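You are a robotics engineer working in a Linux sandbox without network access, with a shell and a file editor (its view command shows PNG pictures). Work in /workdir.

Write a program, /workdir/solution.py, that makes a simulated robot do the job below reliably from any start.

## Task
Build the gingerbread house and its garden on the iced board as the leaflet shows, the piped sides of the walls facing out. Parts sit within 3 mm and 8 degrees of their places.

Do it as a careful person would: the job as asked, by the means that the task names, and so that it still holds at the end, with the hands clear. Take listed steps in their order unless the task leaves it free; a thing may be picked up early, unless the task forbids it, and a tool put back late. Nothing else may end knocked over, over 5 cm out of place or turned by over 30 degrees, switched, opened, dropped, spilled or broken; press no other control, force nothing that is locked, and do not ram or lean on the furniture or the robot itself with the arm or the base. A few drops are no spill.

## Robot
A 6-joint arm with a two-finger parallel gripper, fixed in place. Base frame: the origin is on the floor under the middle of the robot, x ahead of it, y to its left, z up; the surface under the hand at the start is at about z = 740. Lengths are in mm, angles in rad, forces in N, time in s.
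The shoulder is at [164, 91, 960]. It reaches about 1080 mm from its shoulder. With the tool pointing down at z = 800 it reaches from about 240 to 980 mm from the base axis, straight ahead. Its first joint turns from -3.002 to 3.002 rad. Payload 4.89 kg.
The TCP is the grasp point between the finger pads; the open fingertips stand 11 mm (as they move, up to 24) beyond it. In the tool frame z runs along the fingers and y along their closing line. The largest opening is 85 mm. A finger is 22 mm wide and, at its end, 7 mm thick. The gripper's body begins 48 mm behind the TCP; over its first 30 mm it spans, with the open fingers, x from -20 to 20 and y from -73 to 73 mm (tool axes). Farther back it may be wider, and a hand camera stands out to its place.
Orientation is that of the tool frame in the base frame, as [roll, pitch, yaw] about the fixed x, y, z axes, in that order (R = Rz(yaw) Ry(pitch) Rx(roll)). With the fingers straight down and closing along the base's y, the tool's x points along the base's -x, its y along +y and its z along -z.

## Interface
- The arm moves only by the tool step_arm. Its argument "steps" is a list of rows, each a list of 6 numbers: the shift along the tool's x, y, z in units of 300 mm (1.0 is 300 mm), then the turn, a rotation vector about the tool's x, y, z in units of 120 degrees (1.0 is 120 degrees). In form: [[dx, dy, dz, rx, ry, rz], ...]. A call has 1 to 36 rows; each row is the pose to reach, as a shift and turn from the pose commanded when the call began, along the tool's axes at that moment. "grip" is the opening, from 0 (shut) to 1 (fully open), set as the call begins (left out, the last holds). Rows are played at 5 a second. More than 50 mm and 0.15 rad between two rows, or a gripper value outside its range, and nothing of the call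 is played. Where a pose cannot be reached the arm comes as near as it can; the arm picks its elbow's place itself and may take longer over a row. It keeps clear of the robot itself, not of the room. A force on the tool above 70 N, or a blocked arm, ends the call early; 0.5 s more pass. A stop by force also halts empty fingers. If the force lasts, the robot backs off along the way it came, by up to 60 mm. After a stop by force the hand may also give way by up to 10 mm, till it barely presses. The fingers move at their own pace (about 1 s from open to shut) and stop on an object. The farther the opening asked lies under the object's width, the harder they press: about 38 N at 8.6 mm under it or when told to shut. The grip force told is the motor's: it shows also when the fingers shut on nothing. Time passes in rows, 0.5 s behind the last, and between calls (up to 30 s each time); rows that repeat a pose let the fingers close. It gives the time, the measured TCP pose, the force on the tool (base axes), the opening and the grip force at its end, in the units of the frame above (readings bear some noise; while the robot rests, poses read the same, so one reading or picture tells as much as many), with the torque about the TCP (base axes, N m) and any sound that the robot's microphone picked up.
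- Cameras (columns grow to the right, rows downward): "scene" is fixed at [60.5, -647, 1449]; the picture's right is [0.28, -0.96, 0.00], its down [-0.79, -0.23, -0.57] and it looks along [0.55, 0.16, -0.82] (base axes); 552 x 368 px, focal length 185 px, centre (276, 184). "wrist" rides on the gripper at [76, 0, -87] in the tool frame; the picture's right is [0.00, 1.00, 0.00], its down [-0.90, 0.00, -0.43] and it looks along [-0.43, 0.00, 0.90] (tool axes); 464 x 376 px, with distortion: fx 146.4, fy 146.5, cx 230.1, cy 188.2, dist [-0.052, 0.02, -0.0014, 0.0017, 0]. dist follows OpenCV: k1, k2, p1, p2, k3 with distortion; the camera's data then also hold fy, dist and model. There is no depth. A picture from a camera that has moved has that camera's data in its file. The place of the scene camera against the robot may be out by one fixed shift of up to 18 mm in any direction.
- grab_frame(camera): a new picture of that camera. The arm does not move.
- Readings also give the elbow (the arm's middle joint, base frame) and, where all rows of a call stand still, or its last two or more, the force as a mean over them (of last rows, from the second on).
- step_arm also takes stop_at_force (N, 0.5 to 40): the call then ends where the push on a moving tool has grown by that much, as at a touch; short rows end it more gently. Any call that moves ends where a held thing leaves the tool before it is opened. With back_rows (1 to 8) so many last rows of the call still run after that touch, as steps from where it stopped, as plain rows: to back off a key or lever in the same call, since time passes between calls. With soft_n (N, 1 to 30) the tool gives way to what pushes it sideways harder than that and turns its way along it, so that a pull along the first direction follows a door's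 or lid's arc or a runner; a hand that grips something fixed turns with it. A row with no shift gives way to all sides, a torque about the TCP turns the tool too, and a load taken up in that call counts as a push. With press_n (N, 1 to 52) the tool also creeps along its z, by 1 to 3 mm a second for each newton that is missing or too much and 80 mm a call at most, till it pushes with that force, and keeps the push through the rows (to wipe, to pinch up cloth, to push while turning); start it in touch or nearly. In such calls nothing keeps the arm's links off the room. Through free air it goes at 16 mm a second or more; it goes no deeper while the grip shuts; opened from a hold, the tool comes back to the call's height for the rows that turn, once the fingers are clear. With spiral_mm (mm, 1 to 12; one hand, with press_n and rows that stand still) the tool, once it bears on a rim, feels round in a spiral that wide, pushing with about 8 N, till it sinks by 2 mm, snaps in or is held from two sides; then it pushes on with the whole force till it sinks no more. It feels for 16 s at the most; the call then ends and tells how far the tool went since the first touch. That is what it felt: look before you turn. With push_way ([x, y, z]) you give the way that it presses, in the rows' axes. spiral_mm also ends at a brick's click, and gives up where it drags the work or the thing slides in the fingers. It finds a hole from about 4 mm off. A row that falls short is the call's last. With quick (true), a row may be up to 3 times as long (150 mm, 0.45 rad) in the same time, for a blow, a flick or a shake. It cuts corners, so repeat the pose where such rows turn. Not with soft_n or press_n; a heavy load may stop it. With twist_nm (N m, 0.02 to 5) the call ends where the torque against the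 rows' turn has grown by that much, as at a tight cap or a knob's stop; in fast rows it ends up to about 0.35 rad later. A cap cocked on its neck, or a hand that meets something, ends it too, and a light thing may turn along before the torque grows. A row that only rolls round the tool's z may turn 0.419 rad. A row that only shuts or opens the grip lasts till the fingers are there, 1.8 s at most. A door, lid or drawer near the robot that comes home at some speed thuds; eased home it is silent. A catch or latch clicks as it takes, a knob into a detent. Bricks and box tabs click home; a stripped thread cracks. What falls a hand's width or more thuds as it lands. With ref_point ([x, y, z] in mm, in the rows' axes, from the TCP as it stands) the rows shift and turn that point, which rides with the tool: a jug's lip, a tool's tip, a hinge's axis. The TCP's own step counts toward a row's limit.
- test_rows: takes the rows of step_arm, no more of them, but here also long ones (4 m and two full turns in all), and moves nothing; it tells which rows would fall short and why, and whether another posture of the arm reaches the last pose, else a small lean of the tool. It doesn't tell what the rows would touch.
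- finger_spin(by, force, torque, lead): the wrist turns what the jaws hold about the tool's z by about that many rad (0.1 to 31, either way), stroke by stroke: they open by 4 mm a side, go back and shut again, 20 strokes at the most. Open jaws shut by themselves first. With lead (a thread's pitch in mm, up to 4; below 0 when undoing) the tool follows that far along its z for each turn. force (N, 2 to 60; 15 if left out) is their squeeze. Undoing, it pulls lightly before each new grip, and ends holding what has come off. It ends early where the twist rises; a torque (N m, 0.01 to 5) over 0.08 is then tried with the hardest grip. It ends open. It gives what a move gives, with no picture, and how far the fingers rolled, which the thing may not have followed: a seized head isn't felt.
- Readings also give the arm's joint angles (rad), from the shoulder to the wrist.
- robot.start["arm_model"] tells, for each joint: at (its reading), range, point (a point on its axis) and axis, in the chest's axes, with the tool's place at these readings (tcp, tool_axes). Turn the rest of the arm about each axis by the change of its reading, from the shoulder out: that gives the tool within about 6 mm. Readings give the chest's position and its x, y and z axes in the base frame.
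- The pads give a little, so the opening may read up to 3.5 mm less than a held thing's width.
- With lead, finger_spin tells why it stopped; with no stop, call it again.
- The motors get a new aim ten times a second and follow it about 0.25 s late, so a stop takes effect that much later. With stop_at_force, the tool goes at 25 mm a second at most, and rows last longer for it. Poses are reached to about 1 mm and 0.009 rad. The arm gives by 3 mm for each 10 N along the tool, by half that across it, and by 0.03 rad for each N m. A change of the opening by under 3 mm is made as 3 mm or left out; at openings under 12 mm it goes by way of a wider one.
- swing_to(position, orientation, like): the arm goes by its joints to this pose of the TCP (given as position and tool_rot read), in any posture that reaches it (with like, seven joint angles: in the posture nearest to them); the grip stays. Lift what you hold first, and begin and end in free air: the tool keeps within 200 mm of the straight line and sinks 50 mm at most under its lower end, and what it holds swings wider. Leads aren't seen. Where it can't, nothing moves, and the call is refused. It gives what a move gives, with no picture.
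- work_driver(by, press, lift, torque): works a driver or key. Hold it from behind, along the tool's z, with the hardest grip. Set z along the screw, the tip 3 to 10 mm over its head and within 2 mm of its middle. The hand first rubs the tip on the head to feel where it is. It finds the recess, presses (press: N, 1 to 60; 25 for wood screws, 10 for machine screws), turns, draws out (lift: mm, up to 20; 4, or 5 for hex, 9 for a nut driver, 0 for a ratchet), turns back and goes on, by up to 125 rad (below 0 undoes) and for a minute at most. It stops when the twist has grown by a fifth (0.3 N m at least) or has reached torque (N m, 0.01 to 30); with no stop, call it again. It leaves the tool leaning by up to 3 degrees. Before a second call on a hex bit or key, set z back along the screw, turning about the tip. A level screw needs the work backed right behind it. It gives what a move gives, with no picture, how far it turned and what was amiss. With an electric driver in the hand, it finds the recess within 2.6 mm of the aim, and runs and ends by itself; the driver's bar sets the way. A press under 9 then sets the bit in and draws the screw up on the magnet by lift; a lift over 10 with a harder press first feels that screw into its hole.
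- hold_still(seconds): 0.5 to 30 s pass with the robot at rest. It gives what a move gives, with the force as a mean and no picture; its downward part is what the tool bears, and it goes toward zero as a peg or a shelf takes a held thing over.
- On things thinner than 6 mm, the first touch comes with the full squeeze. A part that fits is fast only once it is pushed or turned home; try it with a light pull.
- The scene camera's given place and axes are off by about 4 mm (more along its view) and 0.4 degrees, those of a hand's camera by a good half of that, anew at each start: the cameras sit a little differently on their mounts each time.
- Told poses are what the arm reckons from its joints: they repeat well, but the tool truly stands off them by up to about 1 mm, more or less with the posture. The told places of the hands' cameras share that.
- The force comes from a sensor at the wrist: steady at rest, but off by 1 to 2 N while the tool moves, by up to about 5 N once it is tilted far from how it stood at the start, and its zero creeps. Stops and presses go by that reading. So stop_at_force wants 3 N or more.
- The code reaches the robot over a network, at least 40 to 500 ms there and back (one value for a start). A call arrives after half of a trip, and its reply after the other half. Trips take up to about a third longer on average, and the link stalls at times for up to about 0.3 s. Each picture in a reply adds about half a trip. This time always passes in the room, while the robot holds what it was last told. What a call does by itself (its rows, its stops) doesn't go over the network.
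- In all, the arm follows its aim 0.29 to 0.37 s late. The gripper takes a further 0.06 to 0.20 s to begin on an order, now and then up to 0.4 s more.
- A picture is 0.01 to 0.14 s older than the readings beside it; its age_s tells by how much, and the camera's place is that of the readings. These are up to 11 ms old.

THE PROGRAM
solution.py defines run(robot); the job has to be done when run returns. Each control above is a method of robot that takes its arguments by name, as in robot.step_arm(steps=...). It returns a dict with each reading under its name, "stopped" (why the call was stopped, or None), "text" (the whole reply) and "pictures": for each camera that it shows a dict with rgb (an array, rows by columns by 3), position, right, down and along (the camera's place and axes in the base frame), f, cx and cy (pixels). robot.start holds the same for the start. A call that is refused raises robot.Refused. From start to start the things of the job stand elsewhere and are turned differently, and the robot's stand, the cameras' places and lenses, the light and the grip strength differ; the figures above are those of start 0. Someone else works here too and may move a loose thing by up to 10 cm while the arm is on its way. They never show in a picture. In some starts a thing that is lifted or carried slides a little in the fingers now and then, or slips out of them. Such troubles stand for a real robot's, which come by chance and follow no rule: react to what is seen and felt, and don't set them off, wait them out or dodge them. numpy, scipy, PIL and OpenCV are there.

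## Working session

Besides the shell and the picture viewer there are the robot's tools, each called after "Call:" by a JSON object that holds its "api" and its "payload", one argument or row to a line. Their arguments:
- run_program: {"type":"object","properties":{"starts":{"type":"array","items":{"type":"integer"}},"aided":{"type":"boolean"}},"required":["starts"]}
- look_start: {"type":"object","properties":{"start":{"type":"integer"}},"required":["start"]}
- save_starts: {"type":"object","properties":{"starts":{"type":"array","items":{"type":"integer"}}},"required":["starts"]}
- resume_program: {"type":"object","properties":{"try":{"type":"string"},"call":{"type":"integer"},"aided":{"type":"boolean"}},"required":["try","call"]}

Start 0 reads:
time_s: 0.0
position: [520.7, -326.3, 1061.9]
tool_rot: [-3.142, 0.0, 3.14]
force: [0.0, 0.0, 0.0]
torque: [0.0, 0.0, 0.0]
opening: 85.2
finger_force: 0.0
joint angles: [-0.855, 0.152, 0.0, 1.614, 1.766, 1.571, -0.855]
elbow: [107.0, -44.0, 1380.0]
chest position: [0.2, -0.1, 959.9]
chest axes: [[1.0, 0.0, 0.0], [0.0, 1.0, 0.0], [0.0, 0.0, 1.0]]
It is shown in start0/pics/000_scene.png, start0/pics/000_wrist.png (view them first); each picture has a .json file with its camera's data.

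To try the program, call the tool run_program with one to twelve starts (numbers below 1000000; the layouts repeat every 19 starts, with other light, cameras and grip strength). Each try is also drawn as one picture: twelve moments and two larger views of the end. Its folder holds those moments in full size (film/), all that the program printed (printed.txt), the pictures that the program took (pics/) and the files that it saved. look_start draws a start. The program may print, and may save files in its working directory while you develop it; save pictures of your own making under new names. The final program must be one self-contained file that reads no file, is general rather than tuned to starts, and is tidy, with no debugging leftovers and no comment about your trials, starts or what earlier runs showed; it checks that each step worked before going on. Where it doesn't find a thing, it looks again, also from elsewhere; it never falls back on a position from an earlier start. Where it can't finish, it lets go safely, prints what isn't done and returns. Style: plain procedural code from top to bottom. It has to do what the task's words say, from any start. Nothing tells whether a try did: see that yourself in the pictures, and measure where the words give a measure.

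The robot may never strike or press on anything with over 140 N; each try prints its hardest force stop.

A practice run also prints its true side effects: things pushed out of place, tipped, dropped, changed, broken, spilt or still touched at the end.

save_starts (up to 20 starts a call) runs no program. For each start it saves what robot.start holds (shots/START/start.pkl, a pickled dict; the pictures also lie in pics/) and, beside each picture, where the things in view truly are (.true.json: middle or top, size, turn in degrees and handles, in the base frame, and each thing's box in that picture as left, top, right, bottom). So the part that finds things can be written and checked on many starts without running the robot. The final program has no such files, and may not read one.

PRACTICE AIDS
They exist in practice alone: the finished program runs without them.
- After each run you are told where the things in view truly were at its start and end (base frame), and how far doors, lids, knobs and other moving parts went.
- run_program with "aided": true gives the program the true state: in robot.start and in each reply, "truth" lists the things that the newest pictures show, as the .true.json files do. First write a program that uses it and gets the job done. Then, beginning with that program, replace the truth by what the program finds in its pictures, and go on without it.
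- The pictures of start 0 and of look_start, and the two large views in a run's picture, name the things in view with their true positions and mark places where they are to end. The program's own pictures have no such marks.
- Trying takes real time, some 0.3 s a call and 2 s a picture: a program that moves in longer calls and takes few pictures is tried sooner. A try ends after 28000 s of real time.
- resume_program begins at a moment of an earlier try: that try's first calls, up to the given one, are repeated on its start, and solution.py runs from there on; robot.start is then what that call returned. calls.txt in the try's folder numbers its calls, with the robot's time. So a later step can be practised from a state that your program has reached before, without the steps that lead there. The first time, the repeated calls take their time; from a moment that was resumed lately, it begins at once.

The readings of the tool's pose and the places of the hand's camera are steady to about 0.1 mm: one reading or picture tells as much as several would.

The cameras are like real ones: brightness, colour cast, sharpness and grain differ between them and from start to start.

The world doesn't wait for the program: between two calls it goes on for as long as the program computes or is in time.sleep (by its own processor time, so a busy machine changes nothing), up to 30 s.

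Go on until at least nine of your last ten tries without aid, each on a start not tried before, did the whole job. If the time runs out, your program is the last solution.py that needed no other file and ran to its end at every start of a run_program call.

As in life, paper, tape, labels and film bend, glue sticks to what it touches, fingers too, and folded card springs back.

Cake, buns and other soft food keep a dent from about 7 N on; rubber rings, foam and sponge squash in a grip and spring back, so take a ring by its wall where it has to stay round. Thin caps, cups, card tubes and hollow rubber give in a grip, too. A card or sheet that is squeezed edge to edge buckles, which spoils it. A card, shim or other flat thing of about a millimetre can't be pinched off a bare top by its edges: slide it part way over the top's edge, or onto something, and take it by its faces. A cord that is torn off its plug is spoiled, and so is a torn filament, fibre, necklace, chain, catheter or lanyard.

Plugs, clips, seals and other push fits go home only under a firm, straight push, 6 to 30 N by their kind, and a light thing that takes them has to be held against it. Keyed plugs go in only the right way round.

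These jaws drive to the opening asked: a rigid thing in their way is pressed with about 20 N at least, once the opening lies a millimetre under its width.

```bash
cd /workdir; ls -laR . | head -50; cat start0/pics/*.json; nproc; free -g; python3 -c "import cv2, scipy, numpy, sys; print(cv2.__version__, scipy.__version__, numpy.__version__, sys.version)"
```

```text
.:
total 16
drwxr-xr-x  4 agent agent 4096 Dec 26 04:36 .
drwxr-xr-x 22 root  root  4096 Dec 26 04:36 ..
drwxr-xr-x  2 agent agent 4096 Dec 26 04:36 pics
drwxr-xr-x  3 agent agent 4096 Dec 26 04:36 start0

./pics:
total 8
drwxr-xr-x 2 agent agent 4096 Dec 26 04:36 .
drwxr-xr-x 4 agent agent 4096 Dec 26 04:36 ..

./start0:
total 12
drwxr-xr-x 3 agent agent 4096 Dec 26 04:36 .
drwxr-xr-x 4 agent agent 4096 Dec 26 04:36 ..
drwxr-xr-x 2 agent agent 4096 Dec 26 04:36 pics

./start0/pics:
total 632
drwxr-xr-x 2 agent agent   4096 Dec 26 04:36 .
drwxr-xr-x 3 agent agent   4096 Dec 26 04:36 ..
-rw-r--r-- 1 agent agent    195 Jan  1  1970 000_scene.json
-rw-r--r-- 1 agent agent 342767 Jan  1  1970 000_scene.png
-rw-r--r-- 1 agent agent    271 Jan  1  1970 000_wrist.json
-rw-r--r-- 1 agent agent 283376 Jan  1  1970 000_wrist.png
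{"position": [60.5, -647.0, 1449.0], "right": [0.276, -0.9612, 0.0], "down": [-0.7909, -0.2271, -0.5682], "along": [0.5461, 0.1568, -0.8229], "f": 185.0, "cx": 276.0, "cy": 184.0, "age_s": 0.117}{"position": [445.3, -326.0, 1149.4], "right": [0.0014, 1.0, 0.0002], "down": [0.9022, -0.0013, 0.4313], "along": [0.4313, -0.0004, -0.9022], "f": 146.4, "cx": 230.1, "cy": 188.2, "fy": 146.5, "dist": [-0.052, 0.02, -0.0014, 0.0017, 0], "model": "radial", "age_s": 0.106}2
               total        used        free      shared  buff/cache   available
Mem:               3           0           3           0           0           3
Swap:              0           0           0
4.12.0 1.16.1 2.3.5 3.13.15 (main, Aug  5 2026, 12:25:43) [GCC 15.3.0]
```

View /workdir/start0/pics/000_scene.png

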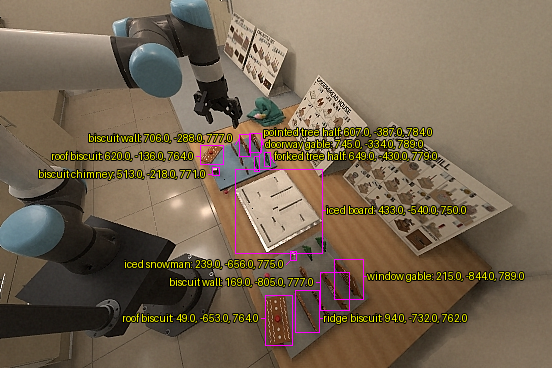

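View /workdir/start0/pics/000_wrist.png

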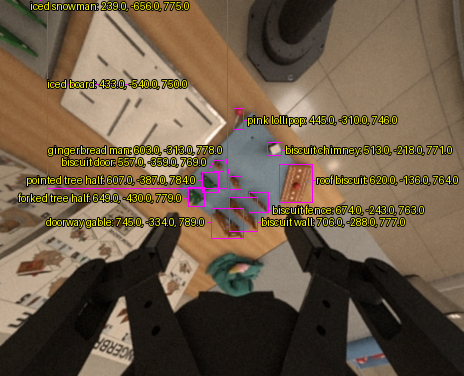

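Call:
{"api": "save_starts", "payload": {
  "starts": [0,1,2,3,4,5,6,7,8,9,10,11,12,13,14,15,16,17,18]
}}

```text
shots/0: start.pkl, pics/000_scene.true.json, pics/000_wrist.true.json
shots/1: start.pkl, pics/000_scene.true.json, pics/000_wrist.true.json
shots/2: start.pkl, pics/000_scene.true.json, pics/000_wrist.true.json
shots/3: start.pkl, pics/000_scene.true.json, pics/000_wrist.true.json
shots/4: start.pkl, pics/000_scene.true.json, pics/000_wrist.true.json
shots/5: start.pkl, pics/000_scene.true.json, pics/000_wrist.true.json
shots/6: start.pkl, pics/000_scene.true.json, pics/000_wrist.true.json
shots/7: start.pkl, pics/000_scene.true.json, pics/000_wrist.true.json
shots/8: start.pkl, pics/000_scene.true.json, pics/000_wrist.true.json
shots/9: start.pkl, pics/000_scene.true.json, pics/000_wrist.true.json
shots/10: start.pkl, pics/000_scene.true.json, pics/000_wrist.true.json
shots/11: start.pkl, pics/000_scene.true.json, pics/000_wrist.true.json
shots/12: start.pkl, pics/000_scene.true.json, pics/000_wrist.true.json
shots/13: start.pkl, pics/000_scene.true.json, pics/000_wrist.true.json
shots/14: start.pkl, pics/000_scene.true.json, pics/000_wrist.true.json
shots/15: start.pkl, pics/000_scene.true.json, pics/000_wrist.true.json
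shots/16: start.pkl, pics/000_scene.true.json, pics/000_wrist.true.json
shots/17: start.pkl, pics/000_scene.true.json, pics/000_wrist.true.json
shots/18: start.pkl, pics/000_scene.true.json, pics/000_wrist.true.json
```

Call:
{"api": "look_start", "payload": {
  "start": 1
}}

```text
time_s: 0.0
position: [197.7, -481.8, 989.5]
tool_rot: [-3.141, 0.0, -3.141]
force: [0.0, 0.0, 0.0]
torque: [0.0, 0.0, 0.0]
opening: 85.2
finger_force: 0.0
joint angles: [-1.564, 0.052, 0.0, 1.918, 1.97, 1.571, -1.564]
elbow: [67.1, -22.0, 1384.1]
chest position: [-0.0, -0.1, 960.1]
chest axes: [[1.0, 0.0, 0.0], [0.0, 1.0, 0.0], [0.0, 0.0, 1.0]]
pictures: runs/002_start1/pics/000_scene.png, runs/002_start1/pics/000_wrist.png
```

```bash
cd /workdir; ls -R shots/0; cat shots/0/pics/000_scene.true.json; echo; cat shots/0/pics/000_wrist.true.json; python3 -c "
import pickle
d=pickle.load(open('shots/0/start.pkl','rb'))
for k,v in d.items():
    if k=='pictures':
        for c,p in v.items(): print(c,{a:(b if a!='rgb' else b.shape) for a,b in p.items()})
    else: print(k,v)
"
```

```text
shots/0:
pics
start.pkl

shots/0/pics:
000_scene.json
000_scene.png
000_scene.true.json
000_wrist.json
000_wrist.png
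000_wrist.true.json
{"time_s": 0.0, "things": [{"name": "iced board", "centre": [433.0, -540.0, 750.0], "size": [320.0, 260.0, 20.0], "yaw": -135.0, "tilt": 0, "foot_top_z": [740.0, 760.0], "box": [235, 169, 322, 253]}, {"name": "biscuit door", "centre": [557.0, -359.0, 769.0], "size": [24.0, 6.0, 50.0], "yaw": -135.0, "tilt": 0, "foot_top_z": [744.0, 794.0]}, {"name": "ridge biscuit", "centre": [94.0, -732.0, 762.0], "size": [116.0, 6.0, 37.0], "yaw": -135.0, "tilt": 0, "foot_top_z": [744.0, 781.0], "box": [295, 290, 319, 332]}, {"name": "biscuit chimney", "centre": [513.0, -218.0, 771.0], "size": [22.0, 20.0, 35.0], "yaw": -63.0, "tilt": 0, "foot_top_z": [754.0, 789.0], "box": [212, 167, 219, 175]}, {"name": "iced snowman", "centre": [239.0, -656.0, 775.0], "size": [29.0, 6.0, 63.0], "yaw": -135.0, "tilt": 0, "foot_top_z": [744.0, 807.0], "box": [290, 251, 296, 260]}, {"name": "biscuit wall", "centre": [706.0, -288.0, 777.0], "size": [112.0, 6.0, 66.0], "yaw": -135.0, "tilt": 0, "foot_top_z": [744.0, 810.0], "box": [239, 134, 250, 156]}, {"name": "doorway gable", "centre": [745.0, -334.0, 789.0], "size": [132.0, 6.0, 90.0], "yaw": -135.0, "tilt": 0, "foot_top_z": [744.0, 834.0], "box": [249, 133, 261, 152]}, {"name": "roof biscuit", "centre": [620.0, -136.0, 764.0], "size": [116.0, 66.0, 21.0], "yaw": -4.0, "tilt": 0, "foot_top_z": [754.0, 775.0], "box": [200, 145, 223, 164]}, {"name": "forked tree half", "centre": [649.0, -430.0, 779.0], "size": [60.0, 6.0, 70.0], "yaw": -135.0, "tilt": 0, "foot_top_z": [744.0, 814.0], "box": [264, 152, 270, 166]}, {"name": "pointed tree half", "centre": [607.0, -387.0, 784.0], "size": [60.0, 6.0, 80.0], "yaw": -135.0, "tilt": 0, "foot_top_z": [744.0, 824.0], "box": [254, 156, 259, 171]}, {"name": "gingerbread man", "centre": [603.0,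 -313.0, 778.0], "size": [42.0, 6.0, 68.0], "yaw": -135.0, "tilt": 0, "foot_top_z": [744.0, 811.0]}, {"name": "biscuit fence", "centre": [674.0, -243.0, 763.0], "size": [80.0, 6.0, 38.0], "yaw": -135.0, "tilt": 0, "foot_top_z": [744.0, 782.0]}, {"name": "pink lollipop", "centre": [445.0, -310.0, 746.0], "size": [18.0, 18.0, 50.0], "yaw": -118.0, "tilt": 80, "foot_top_z": [729.0, 763.0]}, {"name": "biscuit wall", "centre": [169.0, -805.0, 777.0], "size": [112.0, 6.0, 66.0], "yaw": -135.0, "tilt": 0, "foot_top_z": [744.0, 810.0], "box": [320, 272, 349, 310]}, {"name": "window gable", "centre": [215.0, -844.0, 789.0], "size": [132.0, 6.0, 90.0], "yaw": -135.0, "tilt": 0, "foot_top_z": [744.0, 834.0], "box": [334, 259, 363, 299]}, {"name": "roof biscuit", "centre": [49.0, -653.0, 764.0], "size": [116.0, 66.0, 21.0], "yaw": 24.0, "tilt": 0, "foot_top_z": [754.0, 775.0], "box": [265, 295, 292, 345]}]}
{"time_s": 0.0, "things": [{"name": "iced board", "centre": [433.0, -540.0, 750.0], "size": [320.0, 260.0, 20.0], "yaw": -135.0, "tilt": 0, "foot_top_z": [740.0, 760.0], "box": [47, -20, 227, 188]}, {"name": "biscuit door", "centre": [557.0, -359.0, 769.0], "size": [24.0, 6.0, 50.0], "yaw": -135.0, "tilt": 0, "foot_top_z": [744.0, 794.0], "box": [213, 160, 223, 171]}, {"name": "ridge biscuit", "centre": [94.0, -732.0, 762.0], "size": [116.0, 6.0, 37.0], "yaw": -135.0, "tilt": 0, "foot_top_z": [744.0, 781.0]}, {"name": "biscuit chimney", "centre": [513.0, -218.0, 771.0], "size": [22.0, 20.0, 35.0], "yaw": -63.0, "tilt": 0, "foot_top_z": [754.0, 789.0], "box": [267, 142, 281, 155]}, {"name": "iced snowman", "centre": [239.0, -656.0, 775.0], "size": [29.0, 6.0, 63.0], "yaw": -135.0, "tilt": 0, "foot_top_z": [744.0, 807.0], "box": [30, -23, 50, -8]}, {"name": "biscuit wall", "centre":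 [706.0, -288.0, 777.0], "size": [112.0, 6.0, 66.0], "yaw": -135.0, "tilt": 0, "foot_top_z": [744.0, 810.0], "box": [229, 197, 257, 231]}, {"name": "doorway gable", "centre": [745.0, -334.0, 789.0], "size": [132.0, 6.0, 90.0], "yaw": -135.0, "tilt": 0, "foot_top_z": [744.0, 834.0], "box": [211, 208, 243, 238]}, {"name": "roof biscuit", "centre": [620.0, -136.0, 764.0], "size": [116.0, 66.0, 21.0], "yaw": -4.0, "tilt": 0, "foot_top_z": [754.0, 775.0], "box": [279, 164, 312, 202]}, {"name": "forked tree half", "centre": [649.0, -430.0, 779.0], "size": [60.0, 6.0, 70.0], "yaw": -135.0, "tilt": 0, "foot_top_z": [744.0, 814.0], "box": [188, 187, 204, 206]}, {"name": "pointed tree half", "centre": [607.0, -387.0, 784.0], "size": [60.0, 6.0, 80.0], "yaw": -135.0, "tilt": 0, "foot_top_z": [744.0, 824.0], "box": [202, 172, 218, 192]}, {"name": "gingerbread man", "centre": [603.0, -313.0, 778.0], "size": [42.0, 6.0, 68.0], "yaw": -135.0, "tilt": 0, "foot_top_z": [744.0, 811.0], "box": [229, 176, 241, 189]}, {"name": "biscuit fence", "centre": [674.0, -243.0, 763.0], "size": [80.0, 6.0, 38.0], "yaw": -135.0, "tilt": 0, "foot_top_z": [744.0, 782.0], "box": [249, 192, 268, 212]}, {"name": "pink lollipop", "centre": [445.0, -310.0, 746.0], "size": [18.0, 18.0, 50.0], "yaw": -118.0, "tilt": 80, "foot_top_z": [729.0, 763.0], "box": [233, 108, 243, 129]}, {"name": "biscuit wall", "centre": [169.0, -805.0, 777.0], "size": [112.0, 6.0, 66.0], "yaw": -135.0, "tilt": 0, "foot_top_z": [744.0, 810.0]}, {"name": "window gable", "centre": [215.0, -844.0, 789.0], "size": [132.0, 6.0, 90.0], "yaw": -135.0, "tilt": 0, "foot_top_z": [744.0, 834.0]}, {"name": "roof biscuit", "centre": [49.0, -653.0, 764.0], "size": [116.0, 66.0, 21.0], "yaw": 24.0, "tilt": 0, "foot_top_z": [754.0, 775.0]}]}stopped None
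text time_s: 0.0
position: [520.7, -326.3, 1061.9]
tool_rot: [-3.142, 0.0, 3.14]
force: [0.0, 0.0, 0.0]
torque: [0.0, 0.0, 0.0]
opening: 85.2
finger_force: 0.0
joint angles: [-0.855, 0.152, 0.0, 1.614, 1.766, 1.571, -0.855]
elbow: [107.0, -44.0, 1380.0]
chest position: [0.2, -0.1, 959.9]
chest axes: [[1.0, 0.0, 0.0], [0.0, 1.0, 0.0], [0.0, 0.0, 1.0]]
time_s 0.0
position [520.7, -326.3, 1061.9]
tool_rot [-3.142, 0.0, 3.14]
force [0.0, 0.0, 0.0]
torque [0.0, 0.0, 0.0]
opening 85.2
finger_force 0.0
joint angles [-0.855, 0.152, 0.0, 1.614, 1.766, 1.571, -0.855]
elbow [107.0, -44.0, 1380.0]
chest position [0.2, -0.1, 959.9]
chest axes [[1.0, 0.0, 0.0], [0.0, 1.0, 0.0], [0.0, 0.0, 1.0]]
scene {'position': array([  60.5, -647. , 1449. ]), 'right': array([ 0.276 , -0.9612,  0.    ]), 'down': array([-0.7909, -0.2271, -0.5682]), 'along': array([ 0.5461,  0.1568, -0.8229]), 'f': 185.0, 'cx': 276.0, 'cy': 184.0, 'age_s': 0.117, 'rgb': (368, 552, 3)}
wrist {'position': array([ 445.3, -326. , 1149.4]), 'right': array([1.4e-03, 1.0e+00, 2.0e-04]), 'down': array([ 0.9022, -0.0013,  0.4313]), 'along': array([ 4.313e-01, -4.000e-04, -9.022e-01]), 'f': 146.4, 'cx': 230.1, 'cy': 188.2, 'fy': 146.5, 'dist': array([-0.052 ,  0.02  , -0.0014,  0.0017,  0.    ]), 'model': 'radial', 'age_s': 0.106, 'rgb': (376, 464, 3)}
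arm_model {'at': [-0.85573, 0.15097, 0.0, 1.61513, 1.76558, 1.57097, -0.85451], 'range': [[-2.96706, 2.96706], [-1.65806, 1.95477], [0.0, 0.0], [0.03491, 2.86234], [-1.15192, 4.76475], [-2.96706, 2.96706], [-3.05433, 3.05433]], 'point': [[60.0, 0.0, 0.0], [164.2, 90.5, 0.0], [164.2, 90.5, 0.0], [107.2, -43.7, 420.2], [359.3, -334.0, 344.1], [455.2, -250.8, 344.1], [520.8, -326.2, 244.0]], 'axis': [[0.0, 0.0, 1.0], [0.7551, 0.6557, 0.0], [0.0, 0.0, 0.0], [0.7551, 0.6557, 0.0], [-0.7551, -0.6557, 0.0], [-0.6557, 0.7551, 0.0006], [-0.0005, 0.0004, -1.0]], 'slides': [False, False, False, False, False, False, False], 'tcp': [520.7, -326.2, 102.0], 'tool_axes': [[-1.0, 0.0012, 0.0005], [0.0012, 1.0, 0.0004], [-0.0005, 0.0004, -1.0]]}
```

View /workdir/runs/002_start1/pics/000_scene.png

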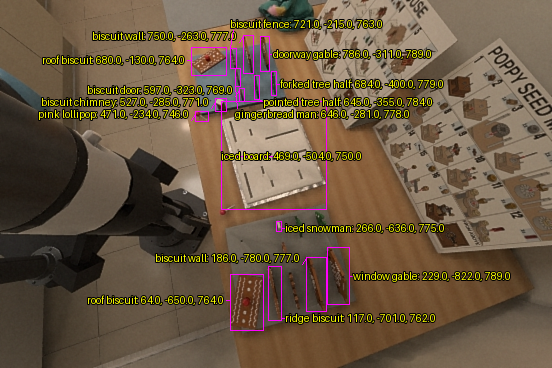

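View /workdir/runs/002_start1/pics/000_wrist.png

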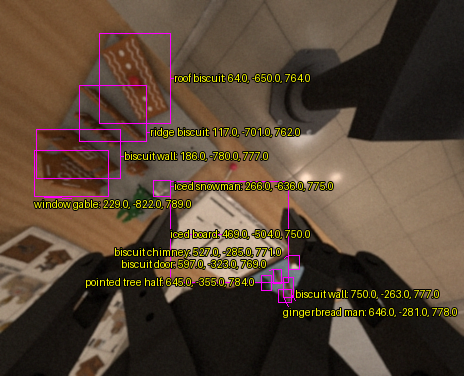

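```bash
cd /workdir; cat > t1.py <<'E'
import json,numpy as np,pickle
for s in range(19):
    th={}
    L=json.load(open(f'shots/{s}/pics/000_scene.true.json'))['things']
    d=pickle.load(open(f'shots/{s}/start.pkl','rb'))
    b=[t for t in L if t['name']=='iced board'][0]
    a=np.radians(b['yaw']);R=np.array([[np.cos(a),np.sin(a)],[-np.sin(a),np.cos(a)]])
    print('START',s,'board',b['centre'],b['yaw'],'tcp',d['position'],'scene',d['pictures']['scene']['position'],d['pictures']['scene']['f'],d['pictures']['wrist']['f'], d['pictures']['scene']['rgb'].shape,d['pictures']['wrist']['rgb'].shape)
    if s<4:
      for t in sorted(L,key=lambda t:t['name']):
        p=R@(np.array(t['centre'][:2])-b['centre'][:2])
        print('   %-20s'%t['name'],p.round(0),t['centre'][2],t['size'],(t['yaw']-b['yaw']+180)%360-180,t['tilt'],t['foot_top_z'])
E
python3 t1.py
python3 -c "
from PIL import Image
ims=[Image.open(f'shots/{s}/pics/000_scene.png') for s in range(19)]
W=Image.new('RGB',(552*3,368*3))
for i in range(9): W.paste(ims[i],(i%3*552,i//3*368))
W.save('m1.png')
W=Image.new('RGB',(552*3,368*4))
for i in range(10): W.paste(ims[i+9],(i%3*552,i//3*368))
W.save('m2.png')
"
```

```text
START 0 board [433.0, -540.0, 750.0] -135.0 tcp [520.7, -326.3, 1061.9] scene [  60.5 -647.  1449. ] 185.0 146.4 (368, 552, 3) (376, 464, 3)
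   biscuit chimney      [-284. -171.] 771.0 [22.0, 20.0, 35.0] 72.0 0 [754.0, 789.0]
   biscuit door         [-216.  -40.] 769.0 [24.0, 6.0, 50.0] 0.0 0 [744.0, 794.0]
   biscuit fence        [-380.  -40.] 763.0 [80.0, 6.0, 38.0] 0.0 0 [744.0, 782.0]
   biscuit wall         [-371.   15.] 777.0 [112.0, 6.0, 66.0] 0.0 0 [744.0, 810.0]
   biscuit wall         [374.   1.] 777.0 [112.0, 6.0, 66.0] 0.0 0 [744.0, 810.0]
   doorway gable        [-366.   75.] 789.0 [132.0, 6.0, 90.0] 0.0 0 [744.0, 834.0]
   forked tree half     [-231.   75.] 779.0 [60.0, 6.0, 70.0] 0.0 0 [744.0, 814.0]
   gingerbread man      [-281.  -40.] 778.0 [42.0, 6.0, 68.0] 0.0 0 [744.0, 811.0]
   iced board           [0. 0.] 750.0 [320.0, 260.0, 20.0] 0.0 0 [740.0, 760.0]
   iced snowman         [219. -55.] 775.0 [29.0, 6.0, 63.0] 0.0 0 [744.0, 807.0]
   pink lollipop        [-171. -154.] 746.0 [18.0, 18.0, 50.0] 17.0 80 [729.0, 763.0]
   pointed tree half    [-231.   15.] 784.0 [60.0, 6.0, 80.0] 0.0 0 [744.0, 824.0]
   ridge biscuit        [ 375. -104.] 762.0 [116.0, 6.0, 37.0] 0.0 0 [744.0, 781.0]
   roof biscuit         [-418. -153.] 764.0 [116.0, 66.0, 21.0] 131.0 0 [754.0, 775.0]
   roof biscuit         [ 351. -192.] 764.0 [116.0, 66.0, 21.0] 159.0 0 [754.0, 775.0]
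   window gable         [369.  61.] 789.0 [132.0, 6.0, 90.0] 0.0 0 [744.0, 834.0]
START 1 board [469.0, -504.0, 750.0] -135.0 tcp [197.7, -481.8, 989.5] scene [ 224.5 -647.6 1286.3] 185.0 146.4 (368, 552, 3) (376, 464, 3)
   biscuit chimney      [-196. -114.] 771.0 [22.0, 20.0, 35.0] 48.0 0 [754.0, 789.0]
   biscuit door         [-218.  -37.] 769.0 [24.0, 6.0, 50.0] -4.0 0 [744.0, 794.0]
   biscuit fence        [-383.  -26.] 763.0 [80.0, 6.0, 38.0] -4.0 0 [744.0, 782.0]
   biscuit wall         [-369.   28.] 777.0 [112.0, 6.0, 66.0] -4.0 0 [744.0, 810.0]
   biscuit wall         [395.  -5.] 777.0 [112.0, 6.0, 66.0] -4.0 0 [744.0, 810.0]
   doorway gable        [-361.   88.] 789.0 [132.0, 6.0, 90.0] -4.0 0 [744.0, 834.0]
   forked tree half     [-226.   78.] 779.0 [60.0, 6.0, 70.0] -4.0 0 [744.0, 814.0]
   gingerbread man      [-283.  -33.] 778.0 [42.0, 6.0, 68.0] -4.0 0 [744.0, 811.0]
   iced board           [0. 0.] 750.0 [320.0, 260.0, 20.0] 0.0 0 [740.0, 760.0]
   iced snowman         [237. -50.] 775.0 [29.0, 6.0, 63.0] -4.0 0 [744.0, 807.0]
   pink lollipop        [-192. -190.] 746.0 [18.0, 18.0, 50.0] -55.0 80 [730.0, 762.0]
   pointed tree half    [-230.   19.] 784.0 [60.0, 6.0, 80.0] -4.0 0 [744.0, 824.0]
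   ridge biscuit        [ 388. -110.] 762.0 [116.0, 6.0, 37.0] -4.0 0 [744.0, 781.0]
   roof biscuit         [-414. -115.] 764.0 [116.0, 66.0, 21.0] -65.0 0 [754.0, 775.0]
   roof biscuit         [ 390. -183.] 764.0 [116.0, 66.0, 21.0] -26.0 0 [754.0, 775.0]
   window gable         [395.  55.] 789.0 [132.0, 6.0, 90.0] -4.0 0 [744.0, 834.0]
START 2 board [474.0, -582.0, 750.0] -136.0 tcp [413.4, -136.3, 999.2] scene [  62.1 -653.4 1450.2] 185.0 146.4 (368, 552, 3) (376, 464, 3)
   biscuit chimney      [-234.  -73.] 771.0 [22.0, 20.0, 35.0] -106.0 0 [754.0, 789.0]
   biscuit door         [-249.  -24.] 769.0 [24.0, 6.0, 50.0] -1.0 0 [744.0, 794.0]
   biscuit fence        [-414.  -21.] 763.0 [80.0, 6.0, 38.0] -1.0 0 [744.0, 782.0]
   biscuit wall         [-403.   33.] 777.0 [112.0, 6.0, 66.0] -1.0 0 [744.0, 810.0]
   biscuit wall         [382.  17.] 777.0 [112.0, 6.0, 66.0] 4.0 0 [744.0, 810.0]
   doorway gable        [-396.   94.] 789.0 [132.0, 6.0, 90.0] -1.0 0 [744.0, 834.0]
   forked tree half     [-262.   92.] 779.0 [60.0, 6.0, 70.0] -1.0 0 [744.0, 814.0]
   gingerbread man      [-314.  -23.] 778.0 [42.0, 6.0, 68.0] -1.0 0 [744.0, 811.0]
   iced board           [0. 0.] 750.0 [320.0, 260.0, 20.0] 0.0 0 [740.0, 760.0]
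   iced snowman         [231. -48.] 775.0 [29.0, 6.0, 63.0] 4.0 0 [744.0, 807.0]
   pink lollipop        [-565. -151.] 746.0 [18.0, 18.0, 50.0] 15.0 80 [732.0, 761.0]
   pointed tree half    [-263.   31.] 784.0 [60.0, 6.0, 80.0] -1.0 0 [744.0, 824.0]
   ridge biscuit        [389. -88.] 762.0 [116.0, 6.0, 37.0] 4.0 0 [744.0, 781.0]
   roof biscuit         [-356.  -94.] 764.0 [116.0, 66.0, 21.0] 27.0 0 [754.0, 775.0]
   roof biscuit         [ 394. -145.] 764.0 [116.0, 66.0, 21.0] 4.0 0 [754.0, 775.0]
   window gable         [373.  77.] 789.0 [132.0, 6.0, 90.0] 4.0 0 [744.0, 834.0]
START 3 board [426.0, -474.0, 750.0] -46.0 tcp [334.3, -300.2, 1056.6] scene [  53.2 -643.6 1446.9] 225.9 146.4 (368, 552, 3) (376, 464, 3)
   biscuit chimney      [-131.  240.] 771.0 [22.0, 20.0, 35.0] 95.0 0 [754.0, 789.0]
   biscuit door         [-37. 215.] 769.0 [24.0, 6.0, 50.0] -89.0 0 [744.0, 794.0]
   biscuit fence        [-41. 380.] 763.0 [80.0, 6.0, 38.0] -89.0 0 [744.0, 782.0]
   biscuit wall         [ 14. 372.] 777.0 [112.0, 6.0, 66.0] -89.0 0 [744.0, 810.0]
   biscuit wall         [  -6. -363.] 777.0 [112.0, 6.0, 66.0] -92.0 0 [744.0, 810.0]
   doorway gable        [ 74. 368.] 789.0 [132.0, 6.0, 90.0] -89.0 0 [744.0, 834.0]
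   forked tree half     [ 77. 233.] 779.0 [60.0, 6.0, 70.0] -89.0 0 [744.0, 814.0]
   gingerbread man      [-39. 279.] 778.0 [42.0, 6.0, 68.0] -89.0 0 [744.0, 811.0]
   iced board           [0. 0.] 750.0 [320.0, 260.0, 20.0] 0.0 0 [740.0, 760.0]
   iced snowman         [ -56. -206.] 775.0 [29.0, 6.0, 63.0] -92.0 0 [744.0, 807.0]
   pink lollipop        [-158.  161.] 762.0 [18.0, 18.0, 50.0] 12.0 152 [736.0, 789.0]
   pointed tree half    [ 17. 231.] 784.0 [60.0, 6.0, 80.0] -89.0 0 [744.0, 824.0]
   ridge biscuit        [-111. -358.] 762.0 [116.0, 6.0, 37.0] -92.0 0 [744.0, 781.0]
   roof biscuit         [-126.  344.] 764.0 [116.0, 66.0, 21.0] 145.0 0 [754.0, 775.0]
   roof biscuit         [-184. -285.] 764.0 [116.0, 66.0, 21.0] -179.0 0 [754.0, 775.0]
   window gable         [  54. -360.] 789.0 [132.0, 6.0, 90.0] -92.0 0 [744.0, 834.0]
START 4 board [457.0, -425.0, 750.0] -133.0 tcp [448.5, -309.3, 1015.1] scene [ 399.4 -645.1 1446.2] 252.6 146.4 (368, 552, 3) (376, 464, 3)
START 5 board [551.0, -604.0, 750.0] -135.0 tcp [46.8, -537.2, 1087.5] scene [  53.8 -644.8 1446.7] 213.6 146.4 (368, 552, 3) (376, 464, 3)
START 6 board [469.0, -363.0, 750.0] -135.0 tcp [550.8, -269.4, 1065.4] scene [ 221.2 -495.3 1286.2] 185.0 146.4 (368, 552, 3) (376, 464, 3)
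START 7 board [443.0, -522.0, 750.0] 138.0 tcp [415.0, -418.1, 983.5] scene [ 403.6  483.7 1457.5] 274.1 146.4 (368, 552, 3) (376, 464, 3)
START 8 board [439.0, -403.0, 750.0] -138.0 tcp [506.5, -216.7, 1032.4] scene [  59.5 -498.2 1289.3] 185.0 146.4 (368, 552, 3) (376, 464, 3)
START 9 board [599.0, -533.0, 750.0] -50.0 tcp [617.7, -35.1, 982.4] scene [  61.6 -649.7 1449.4] 234.7 146.4 (368, 552, 3) (376, 464, 3)
START 10 board [618.0, -501.0, 750.0] 129.0 tcp [481.4, -199.0, 1067.9] scene [ 227.5 -504.6 1287.6] 185.0 146.4 (368, 552, 3) (376, 464, 3)
START 11 board [513.0, -407.0, 750.0] -131.0 tcp [368.0, -334.9, 1077.9] scene [ 219.4 -639.5 1288.6] 185.0 146.4 (368, 552, 3) (376, 464, 3)
START 12 board [575.0, -469.0, 750.0] -135.0 tcp [331.6, -285.5, 1006.4] scene [ 226.2 -499.7 1446.6] 264.1 146.4 (368, 552, 3) (376, 464, 3)
START 13 board [469.0, -433.0, 750.0] -135.0 tcp [393.7, -263.9, 1013.0] scene [  53.6 -642.7 1287.4] 185.0 146.4 (368, 552, 3) (376, 464, 3)
START 14 board [581.0, -476.0, 750.0] -137.0 tcp [151.6, -442.2, 1043.3] scene [ 228.5 -502.1 1447.7] 185.0 146.4 (368, 552, 3) (376, 464, 3)
START 15 board [463.0, -355.0, 750.0] -36.0 tcp [489.8, -39.7, 1014.0] scene [ 398.9 -641.8 1447.4] 222.4 146.4 (368, 552, 3) (376, 464, 3)
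START 16 board [492.0, -355.0, 750.0] 141.0 tcp [584.1, -3.2, 1055.7] scene [ 394.2 -641.5 1448.5] 233.7 146.4 (368, 552, 3) (376, 464, 3)
START 17 board [414.0, -490.0, 750.0] 134.0 tcp [286.4, -468.8, 1006.0] scene [ 220.1 -643.4 1446.7] 185.0 146.4 (368, 552, 3) (376, 464, 3)
START 18 board [532.0, -368.0, 750.0] -135.0 tcp [442.7, -226.8, 1070.3] scene [ 222.1 -501.5 1285.8] 185.0 146.4 (368, 552, 3) (376, 464, 3)
```

View /workdir/m1.png

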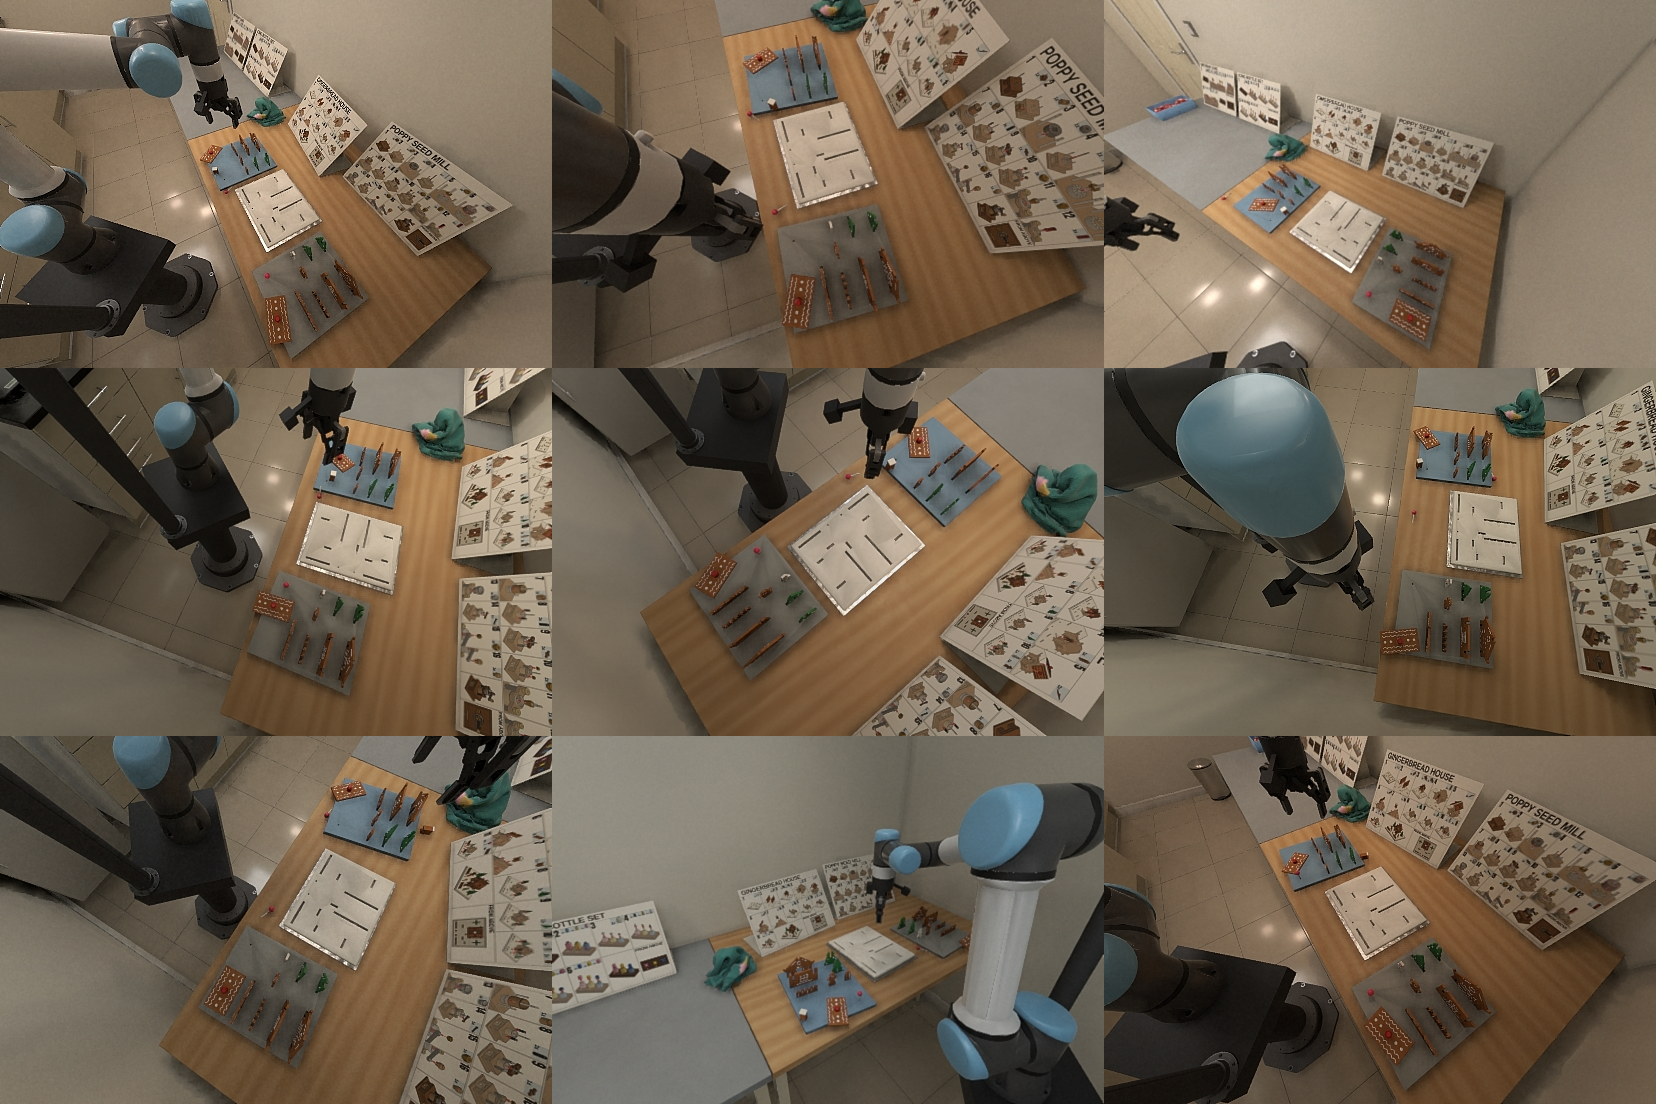

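View /workdir/m2.png

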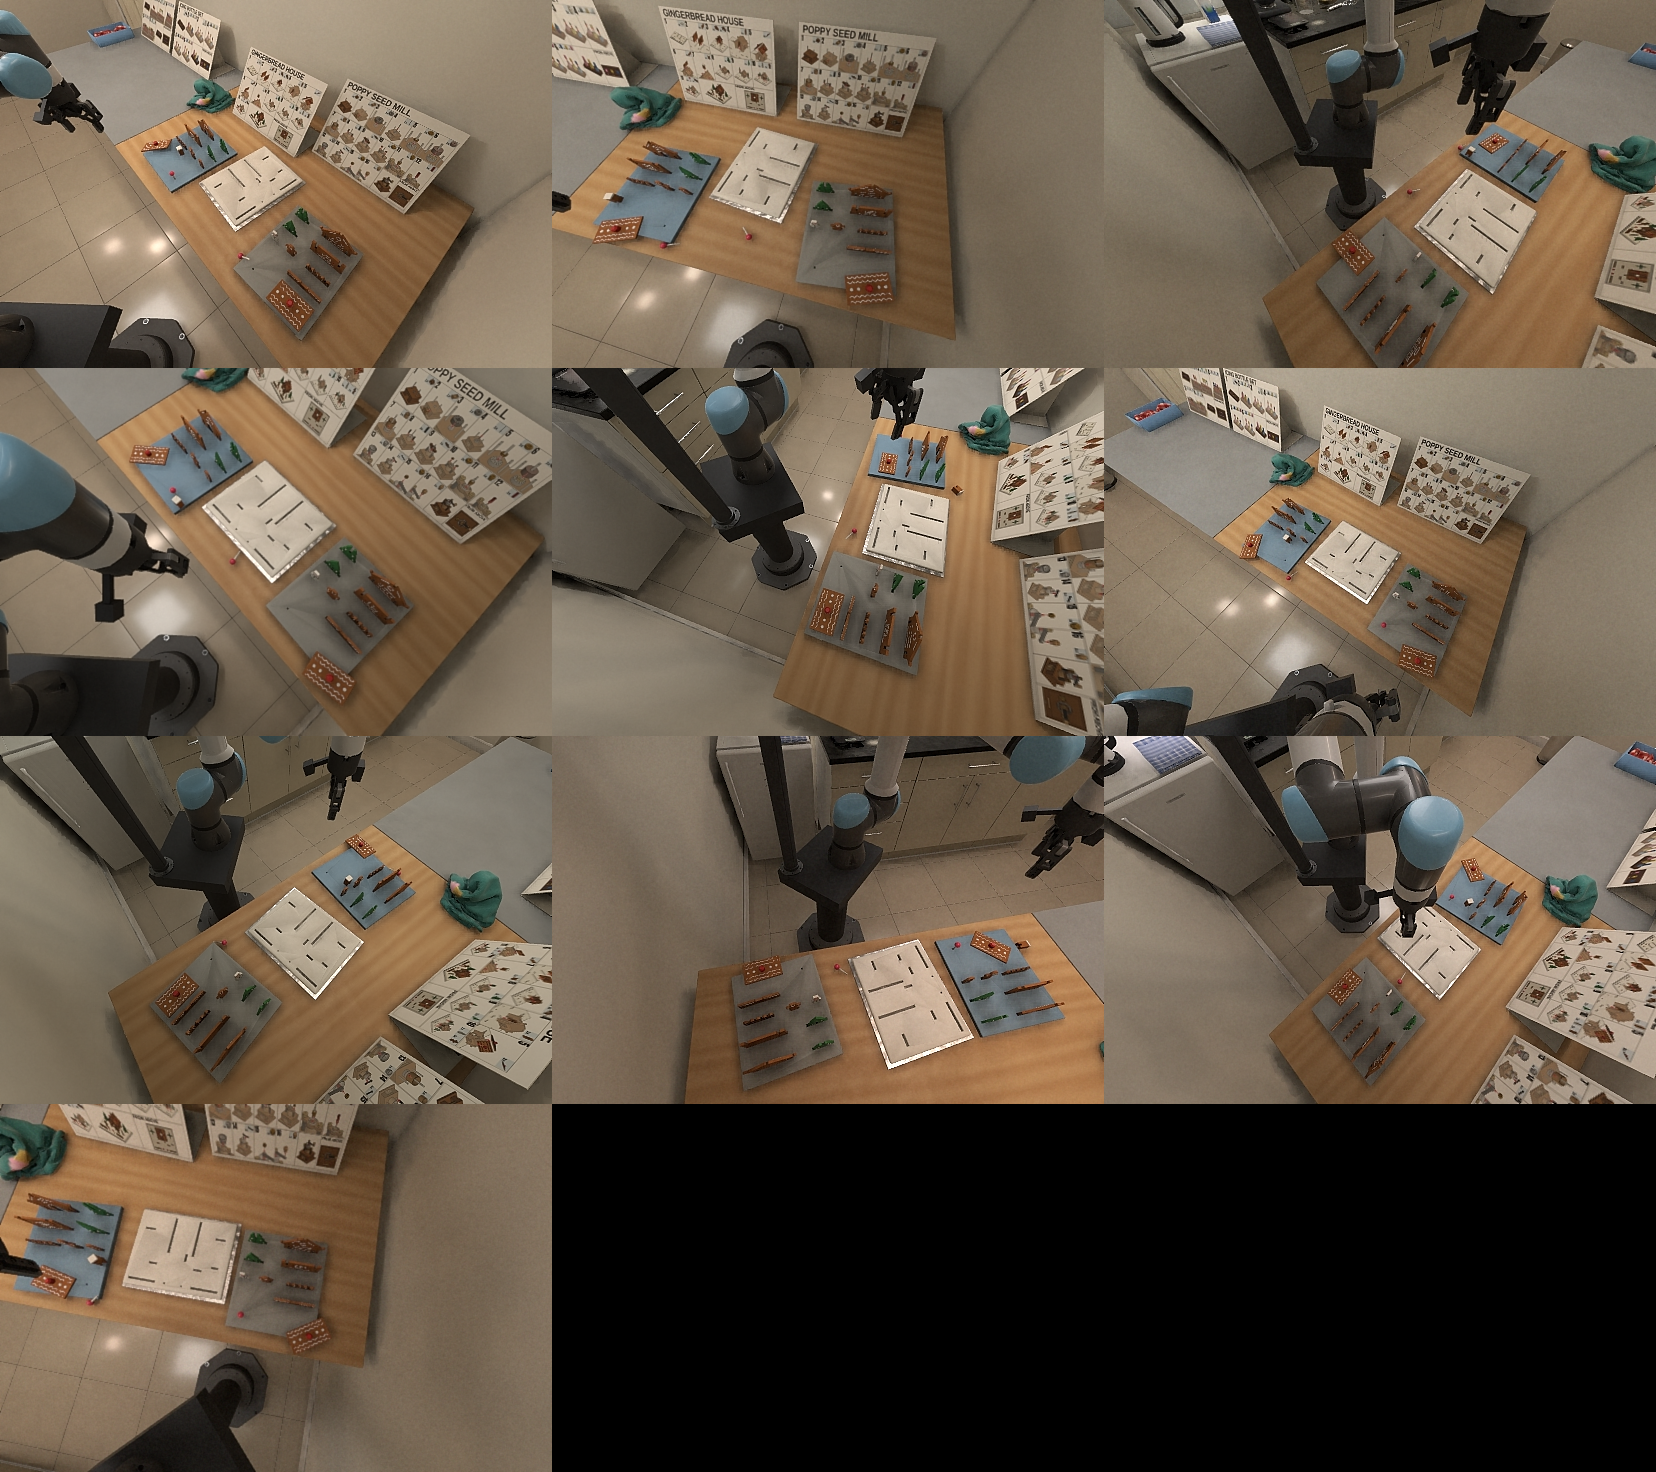

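```bash
cd /workdir; cat > t2.py <<'E'
import json,numpy as np,pickle
d=pickle.load(open('shots/0/start.pkl','rb'));p=d['pictures']['scene']
def bp(u,v,z):
    r=p['along']+p['right']*(u-p['cx'])/p['f']+p['down']*(v-p['cy'])/p['f']
    return p['position']+r*(z-p['position'][2])/r[2]
for uv in [(289,122),(335,176),(186,141),(491,264),(345,175),(418,255)]: print(uv,bp(*uv,740).round())
for z in (900,950,1000,1050): print(z,bp(318,75,z).round(),bp(366,127,z).round())
for s in range(19):
    L=json.load(open(f'shots/{s}/pics/000_scene.true.json'))['things']
    print(s,[(t['name'][:8],t['centre'],t['yaw'],t['tilt']) for t in L if t['name'] in('pink lollipop','biscuit chimney') or 'loll' in t['name']], len(L))
    print('    ',[(t['centre'],t['yaw'],t['tilt']) for t in L if t['name'] in('roof biscuit',)],set(t['name'] for t in L)-set(t['name'] for t in json.load(open(f'shots/0/pics/000_scene.true.json'))['things']))
E
python3 t2.py
```

```text
(289, 122) [ 992. -462.  740.]
(335, 176) [ 654. -771.  740.]
(186, 141) [672.  48. 740.]
(491, 264) [  409. -1349.   740.]
(345, 175) [ 673. -817.  740.]
(418, 255) [  370. -1102.   740.]
900 [1269. -566.  900.] [ 844. -851.  900.]
950 [1159. -573.  950.] [ 772. -833.  950.]
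1000 [1049. -580. 1000.] [ 701. -814. 1000.]
1050 [ 939. -588. 1050.] [ 630. -795. 1050.]
0 [('biscuit ', [513.0, -218.0, 771.0], -63.0, 0), ('pink lol', [445.0, -310.0, 746.0], -118.0, 80)] 16
     [([620.0, -136.0, 764.0], -4.0, 0), ([49.0, -653.0, 764.0], 24.0, 0)] set()
1 [('biscuit ', [527.0, -285.0, 771.0], -87.0, 0), ('pink lol', [471.0, -234.0, 746.0], 170.0, 80)] 16
     [([680.0, -130.0, 764.0], 160.0, 0), ([64.0, -650.0, 764.0], -161.0, 0)] set()
2 [('biscuit ', [591.0, -367.0, 771.0], 118.0, 0), ('pink lol', [776.0, -81.0, 746.0], -121.0, 80)] 16
     [([665.0, -267.0, 764.0], -109.0, 0), ([90.0, -751.0, 764.0], -132.0, 0)] set()
3 [('biscuit ', [508.0, -213.0, 771.0], 49.0, 0), ('pink lol', [432.0, -249.0, 762.0], -34.0, 152)] 16
     [([586.0, -145.0, 764.0], 99.0, 0), ([93.0, -540.0, 764.0], 135.0, 0)] set()
4 [('biscuit ', [536.0, -157.0, 771.0], 32.0, 0), ('pink lol', [423.0, -192.0, 746.0], -58.0, 80)] 16
     [([624.0, -52.0, 764.0], 97.0, 0), ([72.0, -560.0, 764.0], 68.0, 0)] set()
5 [('biscuit ', [540.0, -241.0, 771.0], -22.0, 0)] 16
     [([666.0, -144.0, 764.0], -99.0, 0), ([69.0, -712.0, 764.0], 148.0, 0)] set()
6 [('biscuit ', [855.0, -179.0, 751.0], 152.0, 88), ('pink lol', [546.0, -21.0, 746.0], -46.0, 80)] 16
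     [([641.0, 45.0, 764.0], 1.0, 0), ([78.0, -524.0, 764.0], -133.0, 0)] set()
7 [('biscuit ', [619.0, -91.0, 771.0], -3.0, 0), ('pink lol', [454.0, -208.0, 769.0], -142.0, 0)] 16
     [([520.0, -144.0, 764.0], -75.0, 0), ([-5.0, -666.0, 761.0], -129.0, 19)] set()
8 [('biscuit ', [683.0, -308.0, 751.0], -64.0, 88), ('pink lol', [510.0, -90.0, 769.0], -142.0, 0)] 16
     [([585.0, -38.0, 764.0], 176.0, 0), ([57.0, -516.0, 764.0], 55.0, 0)] set()
9 [('biscuit ', [737.0, -228.0, 771.0], -145.0, 0), ('pink lol', [605.0, -237.0, 769.0], -137.0, 0)] 16
     [([783.0, -108.0, 764.0], 94.0, 13), ([186.0, -671.0, 764.0], -131.0, 0)] set()
10 [('biscuit ', [750.0, -57.0, 771.0], 59.0, 0), ('pink lol', [528.0, -162.0, 746.0], 152.0, 80)] 16
     [([646.0, -49.0, 764.0], -114.0, 0), ([145.0, -576.0, 764.0], -117.0, 0)] set()
11 [('biscuit ', [535.0, -140.0, 771.0], -44.0, 0), ('pink lol', [525.0, -88.0, 746.0], -41.0, 80)] 16
     [([651.0, -71.0, 764.0], 39.0, 0), ([133.0, -527.0, 764.0], 138.0, 0)] set()
12 [('biscuit ', [595.0, -203.0, 771.0], 51.0, 0), ('pink lol', [626.0, -187.0, 769.0], -138.0, 0)] 16
     [([768.0, -76.0, 764.0], 87.0, 0), ([144.0, -641.0, 764.0], 56.0, 0)] set()
13 [('biscuit ', [725.0, -390.0, 750.0], 179.0, 88)] 16
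     [([565.0, -155.0, 764.0], 49.0, 0), ([83.0, -569.0, 764.0], -135.0, 0)] set()
14 [('biscuit ', [722.0, -217.0, 771.0], 138.0, 0), ('pink lol', [561.0, -221.0, 746.0], 82.0, 80)] 16
     [([734.0, -59.0, 764.0], -12.0, 0), ([160.0, -612.0, 764.0], -122.0, 0)] set()
15 [('biscuit ', [606.0, -119.0, 771.0], 46.0, 0), ('pink lol', [794.0, -36.0, 753.0], 94.0, 107)] 16
     [([662.0, 75.0, 764.0], -49.0, 0), ([100.0, -595.0, 764.0], -122.0, 0)] set()
16 [('biscuit ', [752.0, 21.0, 750.0], -47.0, 88), ('pink lol', [561.0, -129.0, 769.0], -135.0, 0)] 16
     [([660.0, -52.0, 764.0], 179.0, 0), ([87.0, -539.0, 764.0], -128.0, 0)] set()
17 [('biscuit ', [590.0, -326.0, 771.0], -170.0, 0)] 16
     [([645.0, -157.0, 764.0], -79.0, 0), ([96.0, -644.0, 764.0], -131.0, 0)] set()
18 [('biscuit ', [645.0, -157.0, 771.0], 96.0, 0), ('pink lol', [558.0, -80.0, 754.0], 179.0, 111)] 16
     [([673.0, -10.0, 764.0], 33.0, 0), ([114.0, -541.0, 764.0], -102.0, 0)] set()
```

```bash
mkdir -p /workdir/dev; cd /workdir; cat > dev/lib0.py <<'E'
import numpy as np, pickle, time
from scipy.spatial.transform import Rotation as Rot
S={}
def Rof(r): return Rot.from_euler('xyz',r['tool_rot']).as_matrix()
def sync(r):
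    S['p']=np.array(r['position'],float); S['R']=Rof(r)
def tool(z,x):
    z=np.array(z,float);z/=np.linalg.norm(z);x=np.array(x,float);x-=z*(x@z);x/=np.linalg.norm(x)
    return np.column_stack([x,np.cross(z,x),z])
def down(a):
    return tool([0,0,-1],[np.cos(a),np.sin(a),0])
def move(robot,p,R=None,step=45,turn=0.14,hold=0,**kw):
    p=np.array(p,float)
    if R is None: R=S['R']
    while True:
        d=S['R'].T@(p-S['p']); w=Rot.from_matrix(S['R'].T@R).as_rotvec()
        n=max(1,int(np.ceil(max(np.linalg.norm(d)/step,np.linalg.norm(w)/turn))))
        m=min(n,36-hold)
        rows=[list(np.r_[d*k/n/300,w*k/n/(2*np.pi/3)]) for k in range(1,m+1)]
        rows+= [rows[-1]]*hold
        r=robot.step_arm(steps=[[float(v) for v in q] for q in rows],**kw)
        if r['stopped']:
            print('stopped',r['stopped'],r['position'],r['force']); sync(r); return r
        S['p']=S['p']+S['R']@d*m/n; S['R']=S['R']@Rot.from_rotvec(w*m/n).as_matrix()
        if m==n: return r
PICS=[]
def snap(robot,cam='wrist',tag=''):
    r=robot.grab_frame(camera=cam)
    p=dict(r['pictures'][cam]);p['tag']=tag;p['truth']=r.get('truth');p['tcp']=r.get('position');p['rot']=r.get('tool_rot');p['opening']=r.get('opening')
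    PICS.append(p); return p
def dump(): pickle.dump(PICS,open('pics.pkl','wb'))
E
cat > dev/e1.py <<'E'
def run(robot):
    sync(robot.start)
    print(robot.start.get('truth'))
    t=np.array([1,-1,0])/2**.5; l=np.array([1,1,0])/2**.5; up=np.array([0,0,1.])
    c=np.array([850,-650,870.])
    r=move(robot,[550,-400,1060],down(np.radians(135)))
    print(r['text'],r.keys(),r['pictures'].keys())
    n=t*np.cos(np.radians(25))-up*np.sin(np.radians(25))
    R=tool(n,-up)
    R=tool(n,up)
    R0=tool(n,-up)
    # camera under the fingers
    for dist,dl,du in [(330,0,90),(230,0,90),(230,110,90),(230,-110,90)]:
        R=tool(t*np.cos(np.radians(45))-up*np.sin(np.radians(45)),-up)
        cam=c-n*dist+l*dl+up*du
        r=move(robot,cam-R@np.array([76,0,-87.]),R)
        print(r['position'],S['p'],r['joint angles'])
        p=snap(robot)
    snap(robot,'scene')
    dump()
E
cat dev/lib0.py dev/e1.py > solution.py
```

```text
(no output)
```

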